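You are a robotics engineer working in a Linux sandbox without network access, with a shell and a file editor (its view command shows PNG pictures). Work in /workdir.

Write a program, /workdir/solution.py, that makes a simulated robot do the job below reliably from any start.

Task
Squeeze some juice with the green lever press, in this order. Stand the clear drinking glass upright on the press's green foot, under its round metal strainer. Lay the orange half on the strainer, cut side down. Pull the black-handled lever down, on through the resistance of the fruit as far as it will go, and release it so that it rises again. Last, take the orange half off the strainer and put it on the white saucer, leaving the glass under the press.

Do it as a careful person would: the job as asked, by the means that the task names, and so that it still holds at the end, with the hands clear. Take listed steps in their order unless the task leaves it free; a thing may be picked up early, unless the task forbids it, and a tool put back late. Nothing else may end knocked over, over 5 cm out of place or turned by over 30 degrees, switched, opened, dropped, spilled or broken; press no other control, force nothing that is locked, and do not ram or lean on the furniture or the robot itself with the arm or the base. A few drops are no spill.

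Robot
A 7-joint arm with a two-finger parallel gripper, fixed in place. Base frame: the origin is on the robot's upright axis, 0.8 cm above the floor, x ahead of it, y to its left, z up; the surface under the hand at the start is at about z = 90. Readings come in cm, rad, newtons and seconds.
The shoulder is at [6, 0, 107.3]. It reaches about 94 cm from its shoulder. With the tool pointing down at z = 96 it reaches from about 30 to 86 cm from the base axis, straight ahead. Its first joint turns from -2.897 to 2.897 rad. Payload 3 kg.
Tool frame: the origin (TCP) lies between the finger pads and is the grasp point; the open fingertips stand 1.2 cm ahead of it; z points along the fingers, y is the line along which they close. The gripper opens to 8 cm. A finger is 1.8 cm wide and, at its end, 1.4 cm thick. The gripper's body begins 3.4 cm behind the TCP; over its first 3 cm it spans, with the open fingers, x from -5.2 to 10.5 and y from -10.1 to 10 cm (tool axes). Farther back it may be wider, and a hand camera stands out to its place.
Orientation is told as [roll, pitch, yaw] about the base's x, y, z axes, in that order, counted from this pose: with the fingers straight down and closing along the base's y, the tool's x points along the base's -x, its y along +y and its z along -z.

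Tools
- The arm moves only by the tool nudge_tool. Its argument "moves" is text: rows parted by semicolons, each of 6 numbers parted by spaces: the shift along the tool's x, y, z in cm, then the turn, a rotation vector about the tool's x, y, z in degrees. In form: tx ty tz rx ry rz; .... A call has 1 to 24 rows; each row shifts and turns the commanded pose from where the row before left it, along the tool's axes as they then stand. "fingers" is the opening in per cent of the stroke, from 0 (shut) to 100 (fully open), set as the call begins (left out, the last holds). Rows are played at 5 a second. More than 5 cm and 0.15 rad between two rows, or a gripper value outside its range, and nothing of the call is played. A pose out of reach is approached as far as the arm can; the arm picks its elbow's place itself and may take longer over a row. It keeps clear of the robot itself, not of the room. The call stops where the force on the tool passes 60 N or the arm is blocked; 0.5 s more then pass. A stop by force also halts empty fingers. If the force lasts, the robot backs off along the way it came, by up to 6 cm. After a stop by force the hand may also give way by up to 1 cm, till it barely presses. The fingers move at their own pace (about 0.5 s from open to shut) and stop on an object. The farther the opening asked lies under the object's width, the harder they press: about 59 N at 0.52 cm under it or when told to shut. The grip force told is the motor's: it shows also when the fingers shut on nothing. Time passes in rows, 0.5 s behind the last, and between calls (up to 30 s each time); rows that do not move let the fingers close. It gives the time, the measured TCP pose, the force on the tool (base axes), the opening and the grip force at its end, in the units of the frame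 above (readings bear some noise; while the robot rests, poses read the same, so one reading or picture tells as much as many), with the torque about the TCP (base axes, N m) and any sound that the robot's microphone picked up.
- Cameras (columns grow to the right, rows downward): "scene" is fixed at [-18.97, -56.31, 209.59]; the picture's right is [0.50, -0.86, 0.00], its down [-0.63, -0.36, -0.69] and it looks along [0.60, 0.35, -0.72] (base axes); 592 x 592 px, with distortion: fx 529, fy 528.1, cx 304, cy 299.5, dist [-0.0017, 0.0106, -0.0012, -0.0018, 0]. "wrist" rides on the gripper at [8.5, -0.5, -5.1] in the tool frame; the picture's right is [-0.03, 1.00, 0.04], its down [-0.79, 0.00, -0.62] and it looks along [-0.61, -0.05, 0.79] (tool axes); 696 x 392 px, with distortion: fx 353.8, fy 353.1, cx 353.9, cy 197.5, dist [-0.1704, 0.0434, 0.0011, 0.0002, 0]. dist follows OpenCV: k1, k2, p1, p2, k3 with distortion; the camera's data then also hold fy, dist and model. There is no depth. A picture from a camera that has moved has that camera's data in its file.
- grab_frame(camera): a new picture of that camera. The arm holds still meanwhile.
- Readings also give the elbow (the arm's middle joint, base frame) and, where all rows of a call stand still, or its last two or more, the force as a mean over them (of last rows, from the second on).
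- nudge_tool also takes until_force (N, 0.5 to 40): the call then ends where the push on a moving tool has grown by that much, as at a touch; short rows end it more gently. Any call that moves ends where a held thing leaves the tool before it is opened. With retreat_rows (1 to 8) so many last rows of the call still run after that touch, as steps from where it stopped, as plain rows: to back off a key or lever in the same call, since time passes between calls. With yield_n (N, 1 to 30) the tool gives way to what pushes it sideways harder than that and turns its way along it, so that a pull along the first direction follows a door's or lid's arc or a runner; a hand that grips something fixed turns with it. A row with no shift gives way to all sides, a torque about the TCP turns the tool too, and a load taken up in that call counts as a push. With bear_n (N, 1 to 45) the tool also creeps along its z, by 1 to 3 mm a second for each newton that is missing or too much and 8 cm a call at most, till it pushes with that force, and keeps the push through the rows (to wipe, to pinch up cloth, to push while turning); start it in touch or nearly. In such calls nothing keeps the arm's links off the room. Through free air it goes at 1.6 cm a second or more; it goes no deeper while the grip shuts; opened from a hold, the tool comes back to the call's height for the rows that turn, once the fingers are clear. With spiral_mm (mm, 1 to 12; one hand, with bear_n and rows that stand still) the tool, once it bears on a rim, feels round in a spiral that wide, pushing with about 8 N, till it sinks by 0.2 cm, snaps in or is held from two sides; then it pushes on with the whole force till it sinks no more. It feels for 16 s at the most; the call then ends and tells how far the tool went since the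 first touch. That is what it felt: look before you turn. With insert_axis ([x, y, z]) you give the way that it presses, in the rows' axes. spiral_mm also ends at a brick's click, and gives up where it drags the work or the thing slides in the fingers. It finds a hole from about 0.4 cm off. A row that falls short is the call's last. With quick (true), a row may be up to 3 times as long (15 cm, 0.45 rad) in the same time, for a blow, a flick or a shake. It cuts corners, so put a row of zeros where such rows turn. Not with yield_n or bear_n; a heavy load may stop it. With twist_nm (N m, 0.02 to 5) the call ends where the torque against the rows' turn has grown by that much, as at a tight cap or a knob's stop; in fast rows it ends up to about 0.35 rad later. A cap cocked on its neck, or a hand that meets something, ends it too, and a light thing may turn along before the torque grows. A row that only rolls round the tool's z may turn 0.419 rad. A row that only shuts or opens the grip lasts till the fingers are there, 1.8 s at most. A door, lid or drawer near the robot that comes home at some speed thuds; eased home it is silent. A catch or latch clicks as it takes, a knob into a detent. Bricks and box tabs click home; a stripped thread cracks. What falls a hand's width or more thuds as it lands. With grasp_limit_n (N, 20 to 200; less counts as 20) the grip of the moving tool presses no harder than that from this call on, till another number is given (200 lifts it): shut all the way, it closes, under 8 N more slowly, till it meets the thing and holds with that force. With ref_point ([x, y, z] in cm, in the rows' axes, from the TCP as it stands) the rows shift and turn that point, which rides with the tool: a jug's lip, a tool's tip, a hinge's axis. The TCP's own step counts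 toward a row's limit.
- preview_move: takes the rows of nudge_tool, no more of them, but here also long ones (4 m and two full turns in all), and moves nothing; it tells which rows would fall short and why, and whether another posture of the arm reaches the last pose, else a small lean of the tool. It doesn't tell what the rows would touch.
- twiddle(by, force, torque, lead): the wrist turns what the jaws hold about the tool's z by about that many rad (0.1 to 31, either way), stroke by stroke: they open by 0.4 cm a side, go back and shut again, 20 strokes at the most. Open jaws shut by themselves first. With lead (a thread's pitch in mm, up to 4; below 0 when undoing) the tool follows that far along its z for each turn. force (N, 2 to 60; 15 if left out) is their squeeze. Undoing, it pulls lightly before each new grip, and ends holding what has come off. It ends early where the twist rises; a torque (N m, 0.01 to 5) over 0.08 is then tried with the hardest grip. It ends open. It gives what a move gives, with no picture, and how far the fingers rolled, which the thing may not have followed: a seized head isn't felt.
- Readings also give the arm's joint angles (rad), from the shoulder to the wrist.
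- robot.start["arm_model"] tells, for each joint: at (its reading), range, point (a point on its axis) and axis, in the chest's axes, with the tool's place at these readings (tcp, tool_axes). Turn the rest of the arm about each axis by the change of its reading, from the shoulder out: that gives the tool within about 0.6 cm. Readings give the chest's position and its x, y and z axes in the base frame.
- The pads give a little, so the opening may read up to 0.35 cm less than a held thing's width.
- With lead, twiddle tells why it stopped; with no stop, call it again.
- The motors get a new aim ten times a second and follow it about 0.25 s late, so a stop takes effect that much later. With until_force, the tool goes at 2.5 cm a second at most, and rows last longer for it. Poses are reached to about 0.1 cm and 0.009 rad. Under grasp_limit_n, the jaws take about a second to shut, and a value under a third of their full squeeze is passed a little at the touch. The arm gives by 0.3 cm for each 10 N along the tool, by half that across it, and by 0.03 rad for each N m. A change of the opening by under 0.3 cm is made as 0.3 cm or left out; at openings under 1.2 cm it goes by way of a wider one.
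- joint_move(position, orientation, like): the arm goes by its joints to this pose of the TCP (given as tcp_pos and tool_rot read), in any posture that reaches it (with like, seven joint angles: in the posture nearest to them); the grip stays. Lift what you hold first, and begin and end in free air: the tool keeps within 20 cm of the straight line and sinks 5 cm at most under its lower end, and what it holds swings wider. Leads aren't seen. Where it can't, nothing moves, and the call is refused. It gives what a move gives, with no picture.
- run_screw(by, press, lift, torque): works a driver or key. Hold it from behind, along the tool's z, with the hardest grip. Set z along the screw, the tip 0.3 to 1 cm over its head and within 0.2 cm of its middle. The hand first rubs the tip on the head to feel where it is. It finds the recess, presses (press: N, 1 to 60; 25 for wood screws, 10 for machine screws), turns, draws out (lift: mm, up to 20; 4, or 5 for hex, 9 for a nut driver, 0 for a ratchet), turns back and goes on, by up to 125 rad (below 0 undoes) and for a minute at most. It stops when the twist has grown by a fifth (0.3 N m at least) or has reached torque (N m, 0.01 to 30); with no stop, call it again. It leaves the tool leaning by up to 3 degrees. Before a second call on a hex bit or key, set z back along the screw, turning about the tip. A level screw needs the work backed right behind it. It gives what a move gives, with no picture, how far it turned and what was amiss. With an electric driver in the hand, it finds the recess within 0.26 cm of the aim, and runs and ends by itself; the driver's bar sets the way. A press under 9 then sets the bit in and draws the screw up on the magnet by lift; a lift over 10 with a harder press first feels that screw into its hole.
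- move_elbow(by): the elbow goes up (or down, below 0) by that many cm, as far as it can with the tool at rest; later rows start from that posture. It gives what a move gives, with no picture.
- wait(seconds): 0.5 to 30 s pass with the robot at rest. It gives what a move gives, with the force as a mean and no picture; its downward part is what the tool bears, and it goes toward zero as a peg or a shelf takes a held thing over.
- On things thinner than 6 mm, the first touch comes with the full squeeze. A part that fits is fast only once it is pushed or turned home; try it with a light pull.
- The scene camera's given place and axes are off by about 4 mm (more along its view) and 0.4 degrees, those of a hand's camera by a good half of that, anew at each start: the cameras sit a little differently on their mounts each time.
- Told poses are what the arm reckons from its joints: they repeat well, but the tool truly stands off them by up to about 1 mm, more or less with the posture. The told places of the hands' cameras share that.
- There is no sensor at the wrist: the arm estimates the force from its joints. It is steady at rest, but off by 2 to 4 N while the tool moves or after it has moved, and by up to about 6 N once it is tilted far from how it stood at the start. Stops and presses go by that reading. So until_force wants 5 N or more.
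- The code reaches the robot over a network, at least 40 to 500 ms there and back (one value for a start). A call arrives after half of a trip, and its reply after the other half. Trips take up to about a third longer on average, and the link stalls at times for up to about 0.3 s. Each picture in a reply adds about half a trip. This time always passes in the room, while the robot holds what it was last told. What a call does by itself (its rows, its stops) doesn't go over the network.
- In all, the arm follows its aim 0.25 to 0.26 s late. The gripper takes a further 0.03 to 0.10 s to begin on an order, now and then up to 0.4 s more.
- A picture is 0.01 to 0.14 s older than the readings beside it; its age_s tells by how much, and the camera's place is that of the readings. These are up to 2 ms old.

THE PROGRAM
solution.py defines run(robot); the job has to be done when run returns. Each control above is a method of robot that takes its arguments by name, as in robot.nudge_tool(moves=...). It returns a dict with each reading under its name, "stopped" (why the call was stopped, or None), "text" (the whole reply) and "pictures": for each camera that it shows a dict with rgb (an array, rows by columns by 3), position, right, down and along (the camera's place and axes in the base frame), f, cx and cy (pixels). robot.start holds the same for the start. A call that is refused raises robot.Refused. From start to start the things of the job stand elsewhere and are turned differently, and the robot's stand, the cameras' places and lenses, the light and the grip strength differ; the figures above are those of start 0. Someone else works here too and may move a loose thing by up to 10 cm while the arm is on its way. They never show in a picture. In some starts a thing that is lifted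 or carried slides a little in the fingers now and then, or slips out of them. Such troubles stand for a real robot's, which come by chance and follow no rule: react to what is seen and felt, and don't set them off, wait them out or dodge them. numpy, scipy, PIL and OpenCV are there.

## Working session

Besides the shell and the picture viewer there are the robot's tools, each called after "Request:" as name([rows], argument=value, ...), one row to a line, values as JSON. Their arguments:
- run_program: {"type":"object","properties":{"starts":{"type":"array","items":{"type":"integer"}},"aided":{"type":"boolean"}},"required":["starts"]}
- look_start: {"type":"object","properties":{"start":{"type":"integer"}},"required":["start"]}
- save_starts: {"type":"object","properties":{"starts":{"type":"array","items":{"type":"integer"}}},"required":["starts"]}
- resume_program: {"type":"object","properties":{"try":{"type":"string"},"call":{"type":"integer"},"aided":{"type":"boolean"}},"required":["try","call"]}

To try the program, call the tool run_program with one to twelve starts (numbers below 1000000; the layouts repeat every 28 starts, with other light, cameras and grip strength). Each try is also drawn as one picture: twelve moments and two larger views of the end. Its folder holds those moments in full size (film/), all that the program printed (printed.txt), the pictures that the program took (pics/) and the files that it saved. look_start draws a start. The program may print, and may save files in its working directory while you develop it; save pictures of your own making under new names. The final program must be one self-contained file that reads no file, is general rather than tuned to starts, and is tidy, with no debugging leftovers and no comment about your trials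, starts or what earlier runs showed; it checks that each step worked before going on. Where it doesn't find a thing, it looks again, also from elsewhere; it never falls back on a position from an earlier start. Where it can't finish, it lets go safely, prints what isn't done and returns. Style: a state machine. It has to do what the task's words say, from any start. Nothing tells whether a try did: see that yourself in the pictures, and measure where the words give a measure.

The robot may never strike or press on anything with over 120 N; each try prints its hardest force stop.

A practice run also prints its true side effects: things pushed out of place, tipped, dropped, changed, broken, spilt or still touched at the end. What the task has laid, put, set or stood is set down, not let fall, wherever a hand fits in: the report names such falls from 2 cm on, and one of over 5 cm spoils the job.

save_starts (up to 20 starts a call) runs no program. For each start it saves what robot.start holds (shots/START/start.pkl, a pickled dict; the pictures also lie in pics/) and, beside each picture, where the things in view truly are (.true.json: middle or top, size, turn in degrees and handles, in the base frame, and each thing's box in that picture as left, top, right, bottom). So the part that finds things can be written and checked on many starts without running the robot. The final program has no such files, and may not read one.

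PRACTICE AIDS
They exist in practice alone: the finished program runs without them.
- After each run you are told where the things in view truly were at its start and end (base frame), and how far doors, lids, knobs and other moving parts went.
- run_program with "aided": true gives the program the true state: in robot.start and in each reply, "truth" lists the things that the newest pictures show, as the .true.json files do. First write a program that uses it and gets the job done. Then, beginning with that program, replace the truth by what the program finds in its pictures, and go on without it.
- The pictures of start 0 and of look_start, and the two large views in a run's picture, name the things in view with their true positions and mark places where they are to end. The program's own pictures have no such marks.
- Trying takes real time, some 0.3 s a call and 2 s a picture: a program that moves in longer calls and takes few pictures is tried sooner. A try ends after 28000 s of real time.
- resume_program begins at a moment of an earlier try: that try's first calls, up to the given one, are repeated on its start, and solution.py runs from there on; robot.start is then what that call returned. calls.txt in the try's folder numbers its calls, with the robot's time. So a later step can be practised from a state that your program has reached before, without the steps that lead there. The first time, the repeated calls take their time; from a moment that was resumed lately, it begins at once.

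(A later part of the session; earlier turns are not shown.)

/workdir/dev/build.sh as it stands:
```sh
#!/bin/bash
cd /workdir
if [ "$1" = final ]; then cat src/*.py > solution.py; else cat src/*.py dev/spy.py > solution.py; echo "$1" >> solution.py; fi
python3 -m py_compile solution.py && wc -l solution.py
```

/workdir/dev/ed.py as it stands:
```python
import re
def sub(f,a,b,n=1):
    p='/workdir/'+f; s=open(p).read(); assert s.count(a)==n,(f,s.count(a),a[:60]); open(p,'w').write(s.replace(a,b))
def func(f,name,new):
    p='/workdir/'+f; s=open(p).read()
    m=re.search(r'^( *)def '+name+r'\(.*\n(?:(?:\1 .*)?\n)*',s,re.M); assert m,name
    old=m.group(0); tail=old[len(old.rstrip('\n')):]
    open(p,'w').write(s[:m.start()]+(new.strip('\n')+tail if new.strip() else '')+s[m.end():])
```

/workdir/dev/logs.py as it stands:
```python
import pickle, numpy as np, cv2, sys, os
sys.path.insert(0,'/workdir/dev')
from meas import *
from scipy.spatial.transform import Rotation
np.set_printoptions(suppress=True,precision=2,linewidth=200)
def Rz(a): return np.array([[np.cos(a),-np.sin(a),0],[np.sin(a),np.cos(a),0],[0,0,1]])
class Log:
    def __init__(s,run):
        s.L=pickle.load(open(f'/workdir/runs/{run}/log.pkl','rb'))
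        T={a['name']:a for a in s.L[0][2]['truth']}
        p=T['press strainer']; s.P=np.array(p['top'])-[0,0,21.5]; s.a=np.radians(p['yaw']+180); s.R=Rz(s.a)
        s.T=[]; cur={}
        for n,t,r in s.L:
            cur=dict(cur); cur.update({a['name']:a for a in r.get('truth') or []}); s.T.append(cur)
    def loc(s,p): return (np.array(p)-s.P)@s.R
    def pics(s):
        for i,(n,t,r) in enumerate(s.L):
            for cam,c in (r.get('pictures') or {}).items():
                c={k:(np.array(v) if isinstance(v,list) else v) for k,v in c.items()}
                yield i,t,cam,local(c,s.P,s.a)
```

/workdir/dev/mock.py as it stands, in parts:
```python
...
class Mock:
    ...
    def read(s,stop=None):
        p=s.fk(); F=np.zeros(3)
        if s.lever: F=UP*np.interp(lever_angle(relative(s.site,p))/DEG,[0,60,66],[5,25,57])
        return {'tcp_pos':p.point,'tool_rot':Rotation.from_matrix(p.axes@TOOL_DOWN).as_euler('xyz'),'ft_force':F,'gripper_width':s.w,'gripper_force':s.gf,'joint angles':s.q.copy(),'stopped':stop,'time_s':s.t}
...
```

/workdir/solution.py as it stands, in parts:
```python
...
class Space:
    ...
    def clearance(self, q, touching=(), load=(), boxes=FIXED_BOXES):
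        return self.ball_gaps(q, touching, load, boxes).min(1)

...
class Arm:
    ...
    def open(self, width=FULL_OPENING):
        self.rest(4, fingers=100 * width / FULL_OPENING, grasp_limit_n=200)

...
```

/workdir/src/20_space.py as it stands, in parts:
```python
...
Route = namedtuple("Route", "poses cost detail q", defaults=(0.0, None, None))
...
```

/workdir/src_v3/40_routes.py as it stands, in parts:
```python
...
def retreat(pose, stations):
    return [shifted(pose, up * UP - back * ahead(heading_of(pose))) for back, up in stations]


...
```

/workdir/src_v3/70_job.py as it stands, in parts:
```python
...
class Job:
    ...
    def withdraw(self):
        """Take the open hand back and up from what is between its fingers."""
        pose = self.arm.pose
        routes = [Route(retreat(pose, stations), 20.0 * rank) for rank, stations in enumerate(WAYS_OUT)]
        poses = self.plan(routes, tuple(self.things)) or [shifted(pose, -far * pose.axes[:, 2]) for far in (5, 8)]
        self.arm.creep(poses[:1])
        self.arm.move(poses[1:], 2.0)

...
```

View /workdir/v/a.png

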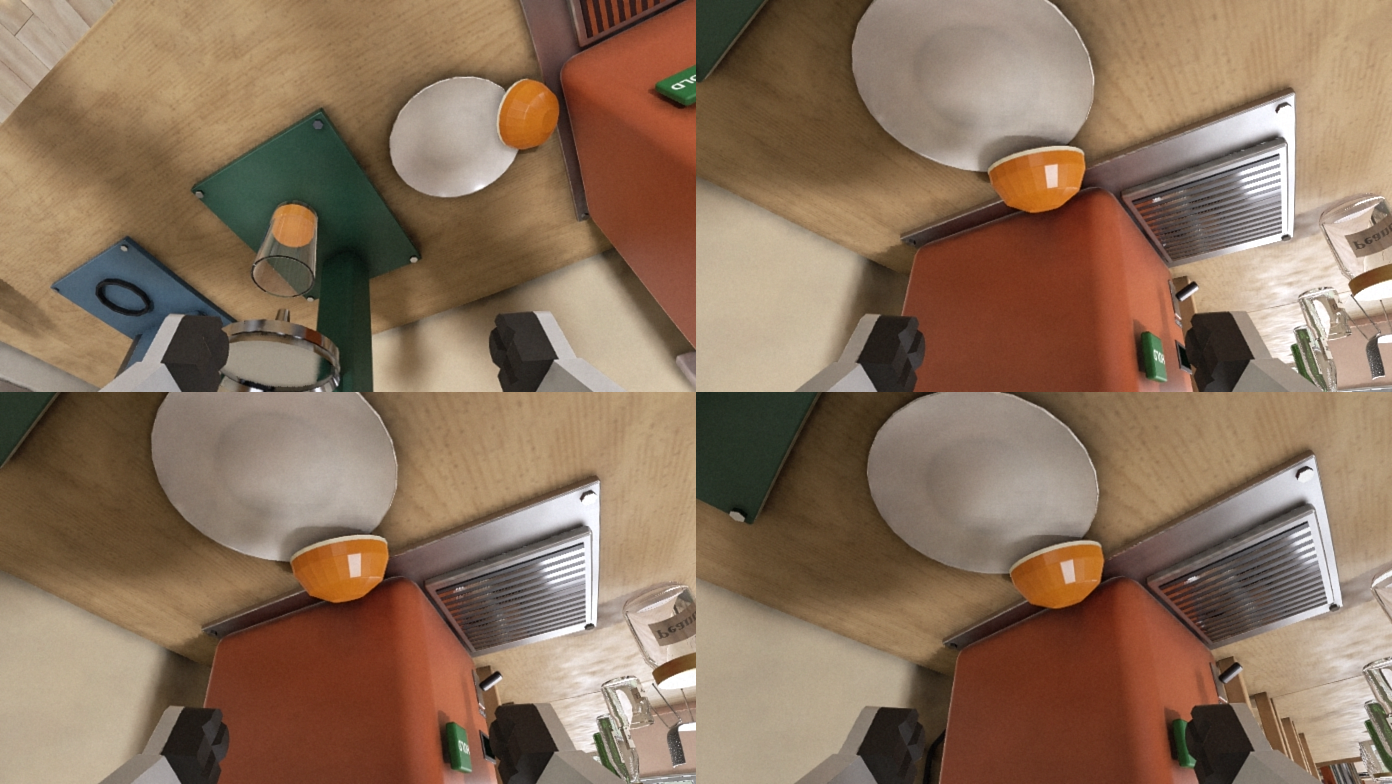

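```bash
cd /workdir && grep -v 'measure_glass\|find ' runs/032_start11/out.txt | tail -32 | cut -c1-140; python3 - <<'EOF'
import sys; sys.path.insert(0,'/workdir/dev')
from logs import *
import runpy
S=runpy.run_path('/workdir/solution.py')
for run in ('032_start11','032_start13','032_start9','032_start5'):
    g=Log(run); st=g.L[0][2]
    sp=S['Space'](st['arm_model']['range'],S['relative'](S['reading_pose'](st),S['picture_pose'](st['pictures']['wrist'])))
    sp.site=S['Pose'](g.P,g.R)
    for n,t,r in [x for x in g.L if 'tcp_pos' in x[2]][-3:]:
        q=np.array(r['joint angles']); print(run,n,t,g.loc(r['tcp_pos']),sp.clearance(q),sp.clearance(q,('lever',)),r['ft_force'])
EOF
```

```text
   [249] track orange [0.61] [ 1.81 24.02  0.  ] err [-2.21 -1.65 -1.89]
   [251] track orange [0.61] [ 1.78 24.01  0.  ] err [-2.24 -1.66 -1.89]
TAKE_ORANGE: the fingers shut to 4.0 cm, which is no grip on the orange
[254] 399s RECOVER tcp [ 1.73 24.08  2.95] h 40 w 4.0 F [-1. -0.  1.]
[257] 405s SURVEY tcp [-3.69 19.54 15.89] h 40 w 8.0 F [-1.  1. -0.]
[282] 433s TAKE_ORANGE tcp [-16.99 -15.97  28.99] h 45 w 8.0 F [-3.  0.  1.]
TAKE_ORANGE: no free way for the arm
[282] 433s RECOVER tcp [-16.99 -15.97  28.99] h 45 w 8.0 F [-3.  0.  1.]
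[285] 449s SURVEY tcp [-19.49 -18.39  35.48] h 45 w 8.0 F [-1.  2. -2.]
[314] 485s TAKE_ORANGE tcp [-14.01 -18.01  32.99] h -0 w 8.0 F [-1.  2. -0.]
TAKE_ORANGE: no free way for the arm
[314] 485s RECOVER tcp [-14.01 -18.01  32.99] h -0 w 8.0 F [-1.  2. -0.]
[317] 501s SURVEY tcp [-17.51 -18.03  39.52] h -0 w 8.0 F [-1.  2.  0.]
[341] 525s TAKE_ORANGE tcp [-12.98 -15.99  33.  ] h 45 w 8.0 F [-1.  1.  0.]
   [349] track orange [0] MISSED true [ 4.46 27.27  1.49]
TAKE_ORANGE: the orange is not to be seen where it was
[351] 547s RECOVER tcp [-0.2  19.73 16.01] h 60 w 8.0 F [-1.  2.  1.]
[354] 553s SURVEY tcp [-3.69 13.64 28.98] h 60 w 8.0 F [ 0.  2. -0.]
[377] 578s TAKE_ORANGE tcp [ -8.98 -16.02  29.05] h 45 w 8.0 F [-2.  2. -1.]
TAKE_ORANGE: no free way for the arm
[377] 578s RECOVER tcp [ -8.98 -16.02  29.05] h 45 w 8.0 F [-2.  2. -1.]
[380] 597s SURVEY tcp [ -9.55 -16.42  33.96] h 45 w 8.0 F [-2.  0.  0.]
[420] 653s TAKE_ORANGE tcp [-13.    -0.04  32.97] h -0 w 8.0 F [-1.  2. -1.]
   [426] track orange [0] MISSED true [ 4.46 27.27  1.49]
TAKE_ORANGE: the orange is not to be seen where it was
[428] 666s RECOVER tcp [ 1.25 19.16 15.99] h 70 w 8.0 F [-2.  1.  1.]
[431] 672s SURVEY tcp [ 0.13 16.15 23.38] h 70 w 8.0 F [-1.  2.  1.]
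[454] 695s TAKE_ORANGE tcp [-12.99 -15.99  33.  ] h 45 w 8.0 F [-2.  1.  0.]
   [463] track orange [0] MISSED true [ 4.46 27.27  1.49]
TAKE_ORANGE: the orange is not to be seen where it was
[465] 721s RECOVER tcp [ 0.14 20.06 16.05] h 60 w 8.0 F [-1.  1.  1.]
Not done: putting the orange half on the saucer.
032_start11 nudge_tool recover [-0.3  20.21 16.06] [4.15] [4.15] [-1.4, -0.8, 1.5]
032_start11 nudge_tool recover [-0.55 19.73 20.12] [3.43] [3.43] [-1.2, -1.2, -0.6]
032_start11 nudge_tool recover [-3.76 14.15 29.06] [0.61] [6.68] [-0.4, -0.4, -0.3]
032_start13 joint_move inspect [-12.91  13.54  30.36] [8.92] [8.92] [1.1, 0.0, -1.3]
032_start13 joint_move inspect [-13.17   0.07  33.06] [10.14] [10.14] [1.1, 0.6, 0.3]
032_start13 nudge_tool inspect [-13.16   0.12  33.04] [10.11] [10.11] [1.0, 1.1, -0.1]
032_start9 joint_move inspect [-10.9   13.46  25.35] [7.02] [7.02] [-0.5, 0.9, -0.3]
032_start9 joint_move inspect [-12.97  -0.05  33.08] [8.7] [8.7] [0.3, 0.6, -0.7]
032_start9 nudge_tool inspect [-12.97  -0.04  33.08] [8.7] [8.7] [0.2, 0.5, -0.6]
032_start5 joint_move inspect [-6.62 14.44 29.95] [7.04] [7.17] [1.8, -0.3, 1.3]
032_start5 joint_move inspect [-12.87  -0.13  33.11] [10.1] [11.46] [-0.1, 0.2, 1.1]
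032_start5 nudge_tool inspect [-12.87  -0.14  33.11] [10.08] [11.46] [0.3, 0.4, 0.9]
```

```bash
cd /workdir && python3 - <<'EOF'
import sys; sys.path.insert(0,'dev')
from ed import *
sub('src/70_job.py','Route(retreat(pose, stations), 20.0 * rank)','Route(retreat(pose, stations), 0.8 * rank ** 4)')
EOF
dev/build.sh; dev/mock2.sh 0 28 0.3 2>&1 | tail -32 | cut -c1-150
```

```text
1555 solution.py
median/max time,cpu [235.45   9.25] [243.98  14.54]
median/max time,cpu [233.74   8.56] [245.81  19.21]
```

Request:
run_program(starts=[115,36,31,35])

```text
start 115: the program ran to its end; ended at 263 s after 153 calls; force stops 1, the hardest at 60 N; side effects: none; picture: runs/040_start115/film.png
truly, at the start (base frame, cm): juice glass middle [45.6, 11.4, 94.4], turned 6.0 degrees; foot of the orange press top [37.4, 50.5, 90.6], turned -139.0 degrees; orange half middle [8.7, 52.0, 90.6]; press strainer top [37.4, 50.5, 110.7], turned -139.0 degrees; orange press lever middle [40.1, 52.8, 130.8], turned to -0.0 degrees (shut 0.0, open 68.0); saucer middle [27.0, 65.5, 90.2], turned -140.0 degrees; carbonator clamp lever middle [65.1, 24.3, 124.3], turned to 0.0 degrees (shut 0.0, open 60.0); gas cylinder valve middle [76.4, 22.1, 120.8], turned to 0.0 degrees (shut 0.0, open 90.0); table water bottle middle [66.7, -1.6, 99.2], turned -35.0 degrees; farm milk bottle middle [70.0, -12.5, 97.7], turned -49.0 degrees
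truly, at the end (base frame, cm): juice glass middle [38.0, 49.5, 95.8], turned -32.0 degrees; foot of the orange press top [37.4, 50.5, 90.6], turned -139.0 degrees; orange half middle [26.9, 65.5, 91.0]; press strainer top [37.4, 50.5, 110.7], turned -139.0 degrees; orange press lever middle [40.1, 52.8, 130.8], turned to -0.0 degrees (shut 0.0, open 68.0); saucer middle [27.0, 65.6, 90.2], turned -140.0 degrees; nut mill run key middle [10.3, 75.3, 104.2], slid to -0.0 (shut 0.0, open 0.4); carbonator clamp lever middle [65.1, 24.3, 124.3], turned to 0.0 degrees (shut 0.0, open 60.0); gas key middle [63.0, 31.0, 100.2], slid to -0.0 (shut 0.0, open 0.4)
truly, parts that move: orange press lever turns from 0 (shut) to 68 (open) degrees: -0 at the start, -0 to 65.7 on the way, -0 at the end; carbonator clamp lever turns from 0 (shut) to 60 (open) degrees: 0 at the start, 0 to 0 on the way, 0 at the end; gas cylinder valve turns from 0 (shut) to 90 (open) degrees: 0 at the start, 0 to 0 on the way, 0 at the end; gas key slides from 0 (shut) to 4 (open) mm: -0 at the start, -0 to -0 on the way, -0 at the end; nut mill run key slides from 0 (shut) to 4 (open) mm: -0 at the start, -0 to -0 on the way, -0 at the end; nut hopper lid turns from 0 (shut) to 100 (open) degrees: -0 at the start, -0 to -0 on the way, -0 at the end; nut butter mill power switch turns from -25 (shut) to 25 (open) degrees: -25 at the start, -25 to -25 on the way, -25 at the end
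Done: the juice is in the glass under the press, and the orange half is on the saucer.

start 36: the program ran to its end; ended at 299 s after 147 calls; force stops 0; side effects: none; picture: runs/040_start36/film.png
truly, at the start (base frame, cm): juice glass middle [51.4, 10.8, 96.2], turned -135.0 degrees; foot of the orange press top [54.6, 31.3, 92.3], turned -179.0 degrees; orange half middle [31.8, 50.5, 92.3]; press strainer top [54.6, 31.3, 112.4], turned -179.0 degrees; orange press lever middle [58.2, 31.3, 132.5], turned to -0.0 degrees (shut 0.0, open 68.0); saucer middle [58.3, 54.3, 91.9], turned 40.0 degrees; carbonator clamp lever middle [59.2, -6.7, 126.0], turned to 0.0 degrees (shut 0.0, open 60.0); gas cylinder valve middle [66.4, -15.6, 122.6], turned to 0.0 degrees (shut 0.0, open 90.0); gas key middle [61.9, -0.1, 101.9], slid to -0.0 (shut 0.0, open 0.4)
truly, at the end (base frame, cm): juice glass middle [54.4, 30.5, 97.6], turned -95.0 degrees; foot of the orange press top [54.6, 31.3, 92.3], turned -179.0 degrees; orange half middle [58.3, 54.3, 92.7]; press strainer top [54.6, 31.3, 112.4], turned -179.0 degrees; orange press lever middle [58.2, 31.3, 132.5], turned to -0.0 degrees (shut 0.0, open 68.0); saucer middle [58.3, 54.3, 91.9], turned 40.0 degrees; carbonator clamp lever middle [59.2, -6.7, 126.0], turned to 0.0 degrees (shut 0.0, open 60.0); gas key middle [61.9, -0.1, 101.9], slid to -0.0 (shut 0.0, open 0.4)
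truly, parts that move: orange press lever turns from 0 (shut) to 68 (open) degrees: -0 at the start, -0 to 64.6 on the way, -0 at the end; carbonator clamp lever turns from 0 (shut) to 60 (open) degrees: 0 at the start, 0 to 0 on the way, 0 at the end; gas cylinder valve turns from 0 (shut) to 90 (open) degrees: 0 at the start, 0 to 0 on the way, 0 at the end; gas key slides from 0 (shut) to 4 (open) mm: -0 at the start, -0 to -0 on the way, -0 at the end; nut mill run key slides from 0 (shut) to 4 (open) mm: -0 at the start, -0 to -0 on the way, -0 at the end; nut hopper lid turns from 0 (shut) to 100 (open) degrees: -0 at the start, -0 to -0 on the way, -0 at the end; top label drawer slides from 0 (shut) to 400 (open) mm: 0 at the start, 0 to 0 on the way, 0 at the end; nut butter mill power switch turns from -25 (shut) to 25 (open) degrees: -25 at the start, -25 to -25 on the way, -25 at the end
Done: the juice is in the glass under the press, and the orange half is on the saucer.

start 31: the program ran to its end; ended at 275 s after 152 calls; force stops 0; side effects: none; picture: runs/040_start31/film.png
truly, at the start (base frame, cm): juice glass middle [45.6, 11.4, 94.4], turned 6.0 degrees; foot of the orange press top [37.4, 50.5, 90.6], turned -139.0 degrees; orange half middle [8.7, 52.0, 90.6]; press strainer top [37.4, 50.5, 110.7], turned -139.0 degrees; orange press lever middle [40.1, 52.8, 130.8], turned to -0.0 degrees (shut 0.0, open 68.0); saucer middle [27.0, 65.5, 90.2], turned -140.0 degrees; carbonator clamp lever middle [65.1, 24.3, 124.3], turned to 0.0 degrees (shut 0.0, open 60.0); gas cylinder valve middle [76.4, 22.1, 120.8], turned to 0.0 degrees (shut 0.0, open 90.0); table water bottle middle [66.7, -1.6, 99.2], turned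 -35.0 degrees; farm milk bottle middle [70.0, -12.5, 97.7], turned -49.0 degrees
truly, at the end (base frame, cm): juice glass middle [37.7, 49.6, 95.8], turned -31.0 degrees; foot of the orange press top [37.4, 50.5, 90.6], turned -139.0 degrees; orange half middle [26.8, 65.7, 91.0]; press strainer top [37.4, 50.5, 110.7], turned -139.0 degrees; orange press lever middle [40.1, 52.8, 130.8], turned to -0.0 degrees (shut 0.0, open 68.0); saucer middle [27.0, 65.6, 90.2], turned -141.0 degrees; nut mill run key middle [10.3, 75.3, 104.2], slid to -0.0 (shut 0.0, open 0.4); carbonator clamp lever middle [65.1, 24.3, 124.3], turned to 0.0 degrees (shut 0.0, open 60.0); gas key middle [63.0, 31.0, 100.2], slid to -0.0 (shut 0.0, open 0.4)
truly, parts that move: orange press lever turns from 0 (shut) to 68 (open) degrees: -0 at the start, -0 to 64.9 on the way, -0 at the end; carbonator clamp lever turns from 0 (shut) to 60 (open) degrees: 0 at the start, 0 to 0 on the way, 0 at the end; gas cylinder valve turns from 0 (shut) to 90 (open) degrees: 0 at the start, 0 to 0 on the way, 0 at the end; gas key slides from 0 (shut) to 4 (open) mm: -0 at the start, -0 to -0 on the way, -0 at the end; nut mill run key slides from 0 (shut) to 4 (open) mm: -0 at the start, -0 to -0 on the way, -0 at the end; nut hopper lid turns from 0 (shut) to 100 (open) degrees: -0 at the start, -0 to -0 on the way, -0 at the end; nut butter mill power switch turns from -25 (shut) to 25 (open) degrees: -25 at the start, -25 to -25 on the way, -25 at the end; top label drawer slides from 0 (shut) to 400 (open) mm: 0 at the start, 0 to 0 on the way, 0 at the end
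Done: the juice is in the glass under the press, and the orange half is on the saucer.

start 35: the program ran to its end; ended at 239 s after 150 calls; force stops 0; side effects: none; picture: runs/040_start35/film.png
truly, at the start (base frame, cm): juice glass middle [38.5, 29.1, 94.2], turned -27.0 degrees; foot of the orange press top [50.3, 41.6, 90.4], turned -140.0 degrees; orange half middle [19.6, 43.3, 90.4]; press strainer top [50.3, 41.6, 110.5], turned -140.0 degrees; orange press lever middle [53.0, 43.9, 130.6], turned to -0.0 degrees (shut 0.0, open 68.0); saucer middle [34.0, 53.0, 90.0], turned 40.0 degrees; carbonator clamp lever middle [77.5, 14.8, 124.1], turned to 0.0 degrees (shut 0.0, open 60.0); table water bottle middle [71.4, -17.6, 99.0], turned -30.0 degrees; gas cylinder valve middle [88.7, 12.4, 120.7], turned to 0.0 degrees (shut 0.0, open 90.0); farm milk bottle middle [81.5, -22.1, 97.5], turned -50.0 degrees
truly, at the end (base frame, cm): juice glass middle [50.3, 40.8, 95.6], turned -48.0 degrees; orange half middle [33.9, 52.9, 90.8]; press strainer top [50.3, 41.6, 110.5], turned -140.0 degrees; orange press lever middle [53.0, 43.9, 130.6], turned to -0.0 degrees (shut 0.0, open 68.0); saucer middle [34.1, 53.1, 90.0], turned 39.0 degrees; carbonator clamp lever middle [77.5, 14.8, 124.1], turned to 0.0 degrees (shut 0.0, open 60.0); nut mill run key middle [23.7, 67.0, 104.0], slid to -0.0 (shut 0.0, open 0.4); gas key middle [75.5, 21.6, 100.0], slid to -0.0 (shut 0.0, open 0.4)
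truly, parts that move: orange press lever turns from 0 (shut) to 68 (open) degrees: -0 at the start, -0 to 66.8 on the way, -0 at the end; carbonator clamp lever turns from 0 (shut) to 60 (open) degrees: 0 at the start, 0 to 0 on the way, 0 at the end; gas cylinder valve turns from 0 (shut) to 90 (open) degrees: 0 at the start, 0 to 0 on the way, 0 at the end; gas key slides from 0 (shut) to 4 (open) mm: -0 at the start, -0 to -0 on the way, -0 at the end; nut mill run key slides from 0 (shut) to 4 (open) mm: -0 at the start, -0 to -0 on the way, -0 at the end; nut hopper lid turns from 0 (shut) to 100 (open) degrees: -0 at the start, -0 to -0 on the way, -0 at the end; nut butter mill power switch turns from -25 (shut) to 25 (open) degrees: -25 at the start, -25 to -25 on the way, -25 at the end; top label drawer slides from 0 (shut) to 400 (open) mm: 0 at the start, 0 to 0 on the way, 0 at the end
Done: the juice is in the glass under the press, and the orange half is on the saucer.
```

```bash
cd /workdir && rm -rf src_v3 && cp -r src src_v3 && dev/build.sh final && awk 'length>120{print FILENAME": "FNR": "length}' solution.py; python3 - <<'EOF'
import ast,re,collections
s=open('/workdir/solution.py').read(); t=ast.parse(s)
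words=collections.Counter(re.findall(r'[A-Za-z_]\w*',s))
names=set()
for n in ast.walk(t):
    if isinstance(n,(ast.FunctionDef,ast.ClassDef)): names.add(n.name)
    if isinstance(n,ast.Name) and isinstance(n.ctx,ast.Store): names.add(n.id)
    if isinstance(n,ast.Attribute) and isinstance(n.ctx,ast.Store): names.add(n.attr)
    if isinstance(n,ast.arg): names.add(n.arg)
    if isinstance(n,ast.alias): names.add(n.asname or n.name)
print('once only:',[n for n in names if words[n]<2 and words[n.upper()]<2])
for f in ast.walk(t):
    if isinstance(f,ast.FunctionDef):
        st={n.id for n in ast.walk(f) if isinstance(n,ast.Name) and isinstance(n.ctx,ast.Store)}|{a.arg for a in f.args.args}
        ld={n.id for n in ast.walk(f) if isinstance(n,ast.Name) and isinstance(n.ctx,ast.Load)}
        u=st-ld-{'_','self'}
        if u: print(f.name,u)
EOF
grep -n -i "truth\|open(\|pickle\|debug\|EXP\b\|trial\|sleep\|todo" solution.py | grep -v "arm.open\|def open"; grep -n " $" solution.py | head -3; python3 - <<'EOF'
import re
s=open('/workdir/solution.py').read()
print([ (s[:m.start()].count('\n')) for m in re.finditer(r'\n{4,}',s)])
EOF
```

```text
1475 solution.py
once only: []
301:            crowding.append(np.log(np.exp(-self.ball_gaps(q) / 1.5).sum(1)).reshape(len(ways), -1))
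304:        return 15 * ways[(np.exp(change).mean((0, 2)) + trouble).argmin()]
780:            weights = np.exp(-(abs(offsets) - radius / cell) ** 2)
781:            kernel = weights / weights.sum() * np.exp(1j * np.angle(offsets) * (2 if line else 1))
808:                trials = site + step * np.kron([[1], [-1]], [[1, 0, 0, 0], [0, 1, 0, 0], [0, 0, 0, 3 * DEG]])
809:                scores = [overlap(trial) for trial in trials]
812:                site, score = trials[np.argmax(scores)], max(scores)
[]
```

```bash
cd /workdir && sed -i 's/trials = site/nearby = site/; s/overlap(trial) for trial in trials/overlap(each) for each in nearby/; s/trials\[np.argmax/nearby[np.argmax/' src/50_view.py && dev/build.sh final && grep -c trial solution.py; sed -n 803,814p solution.py; cp solution.py final_v1.py
```

```text
1475 solution.py
0

    def climb(site):
        score = overlap(site)
        for step in (3.0, 1.5, 0.7, 0.3):
            while True:
                nearby = site + step * np.kron([[1], [-1]], [[1, 0, 0, 0], [0, 1, 0, 0], [0, 0, 0, 3 * DEG]])
                scores = [overlap(each) for each in nearby]
                if max(scores) <= score:
                    break
                site, score = nearby[np.argmax(scores)], max(scores)
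        return score, site
```

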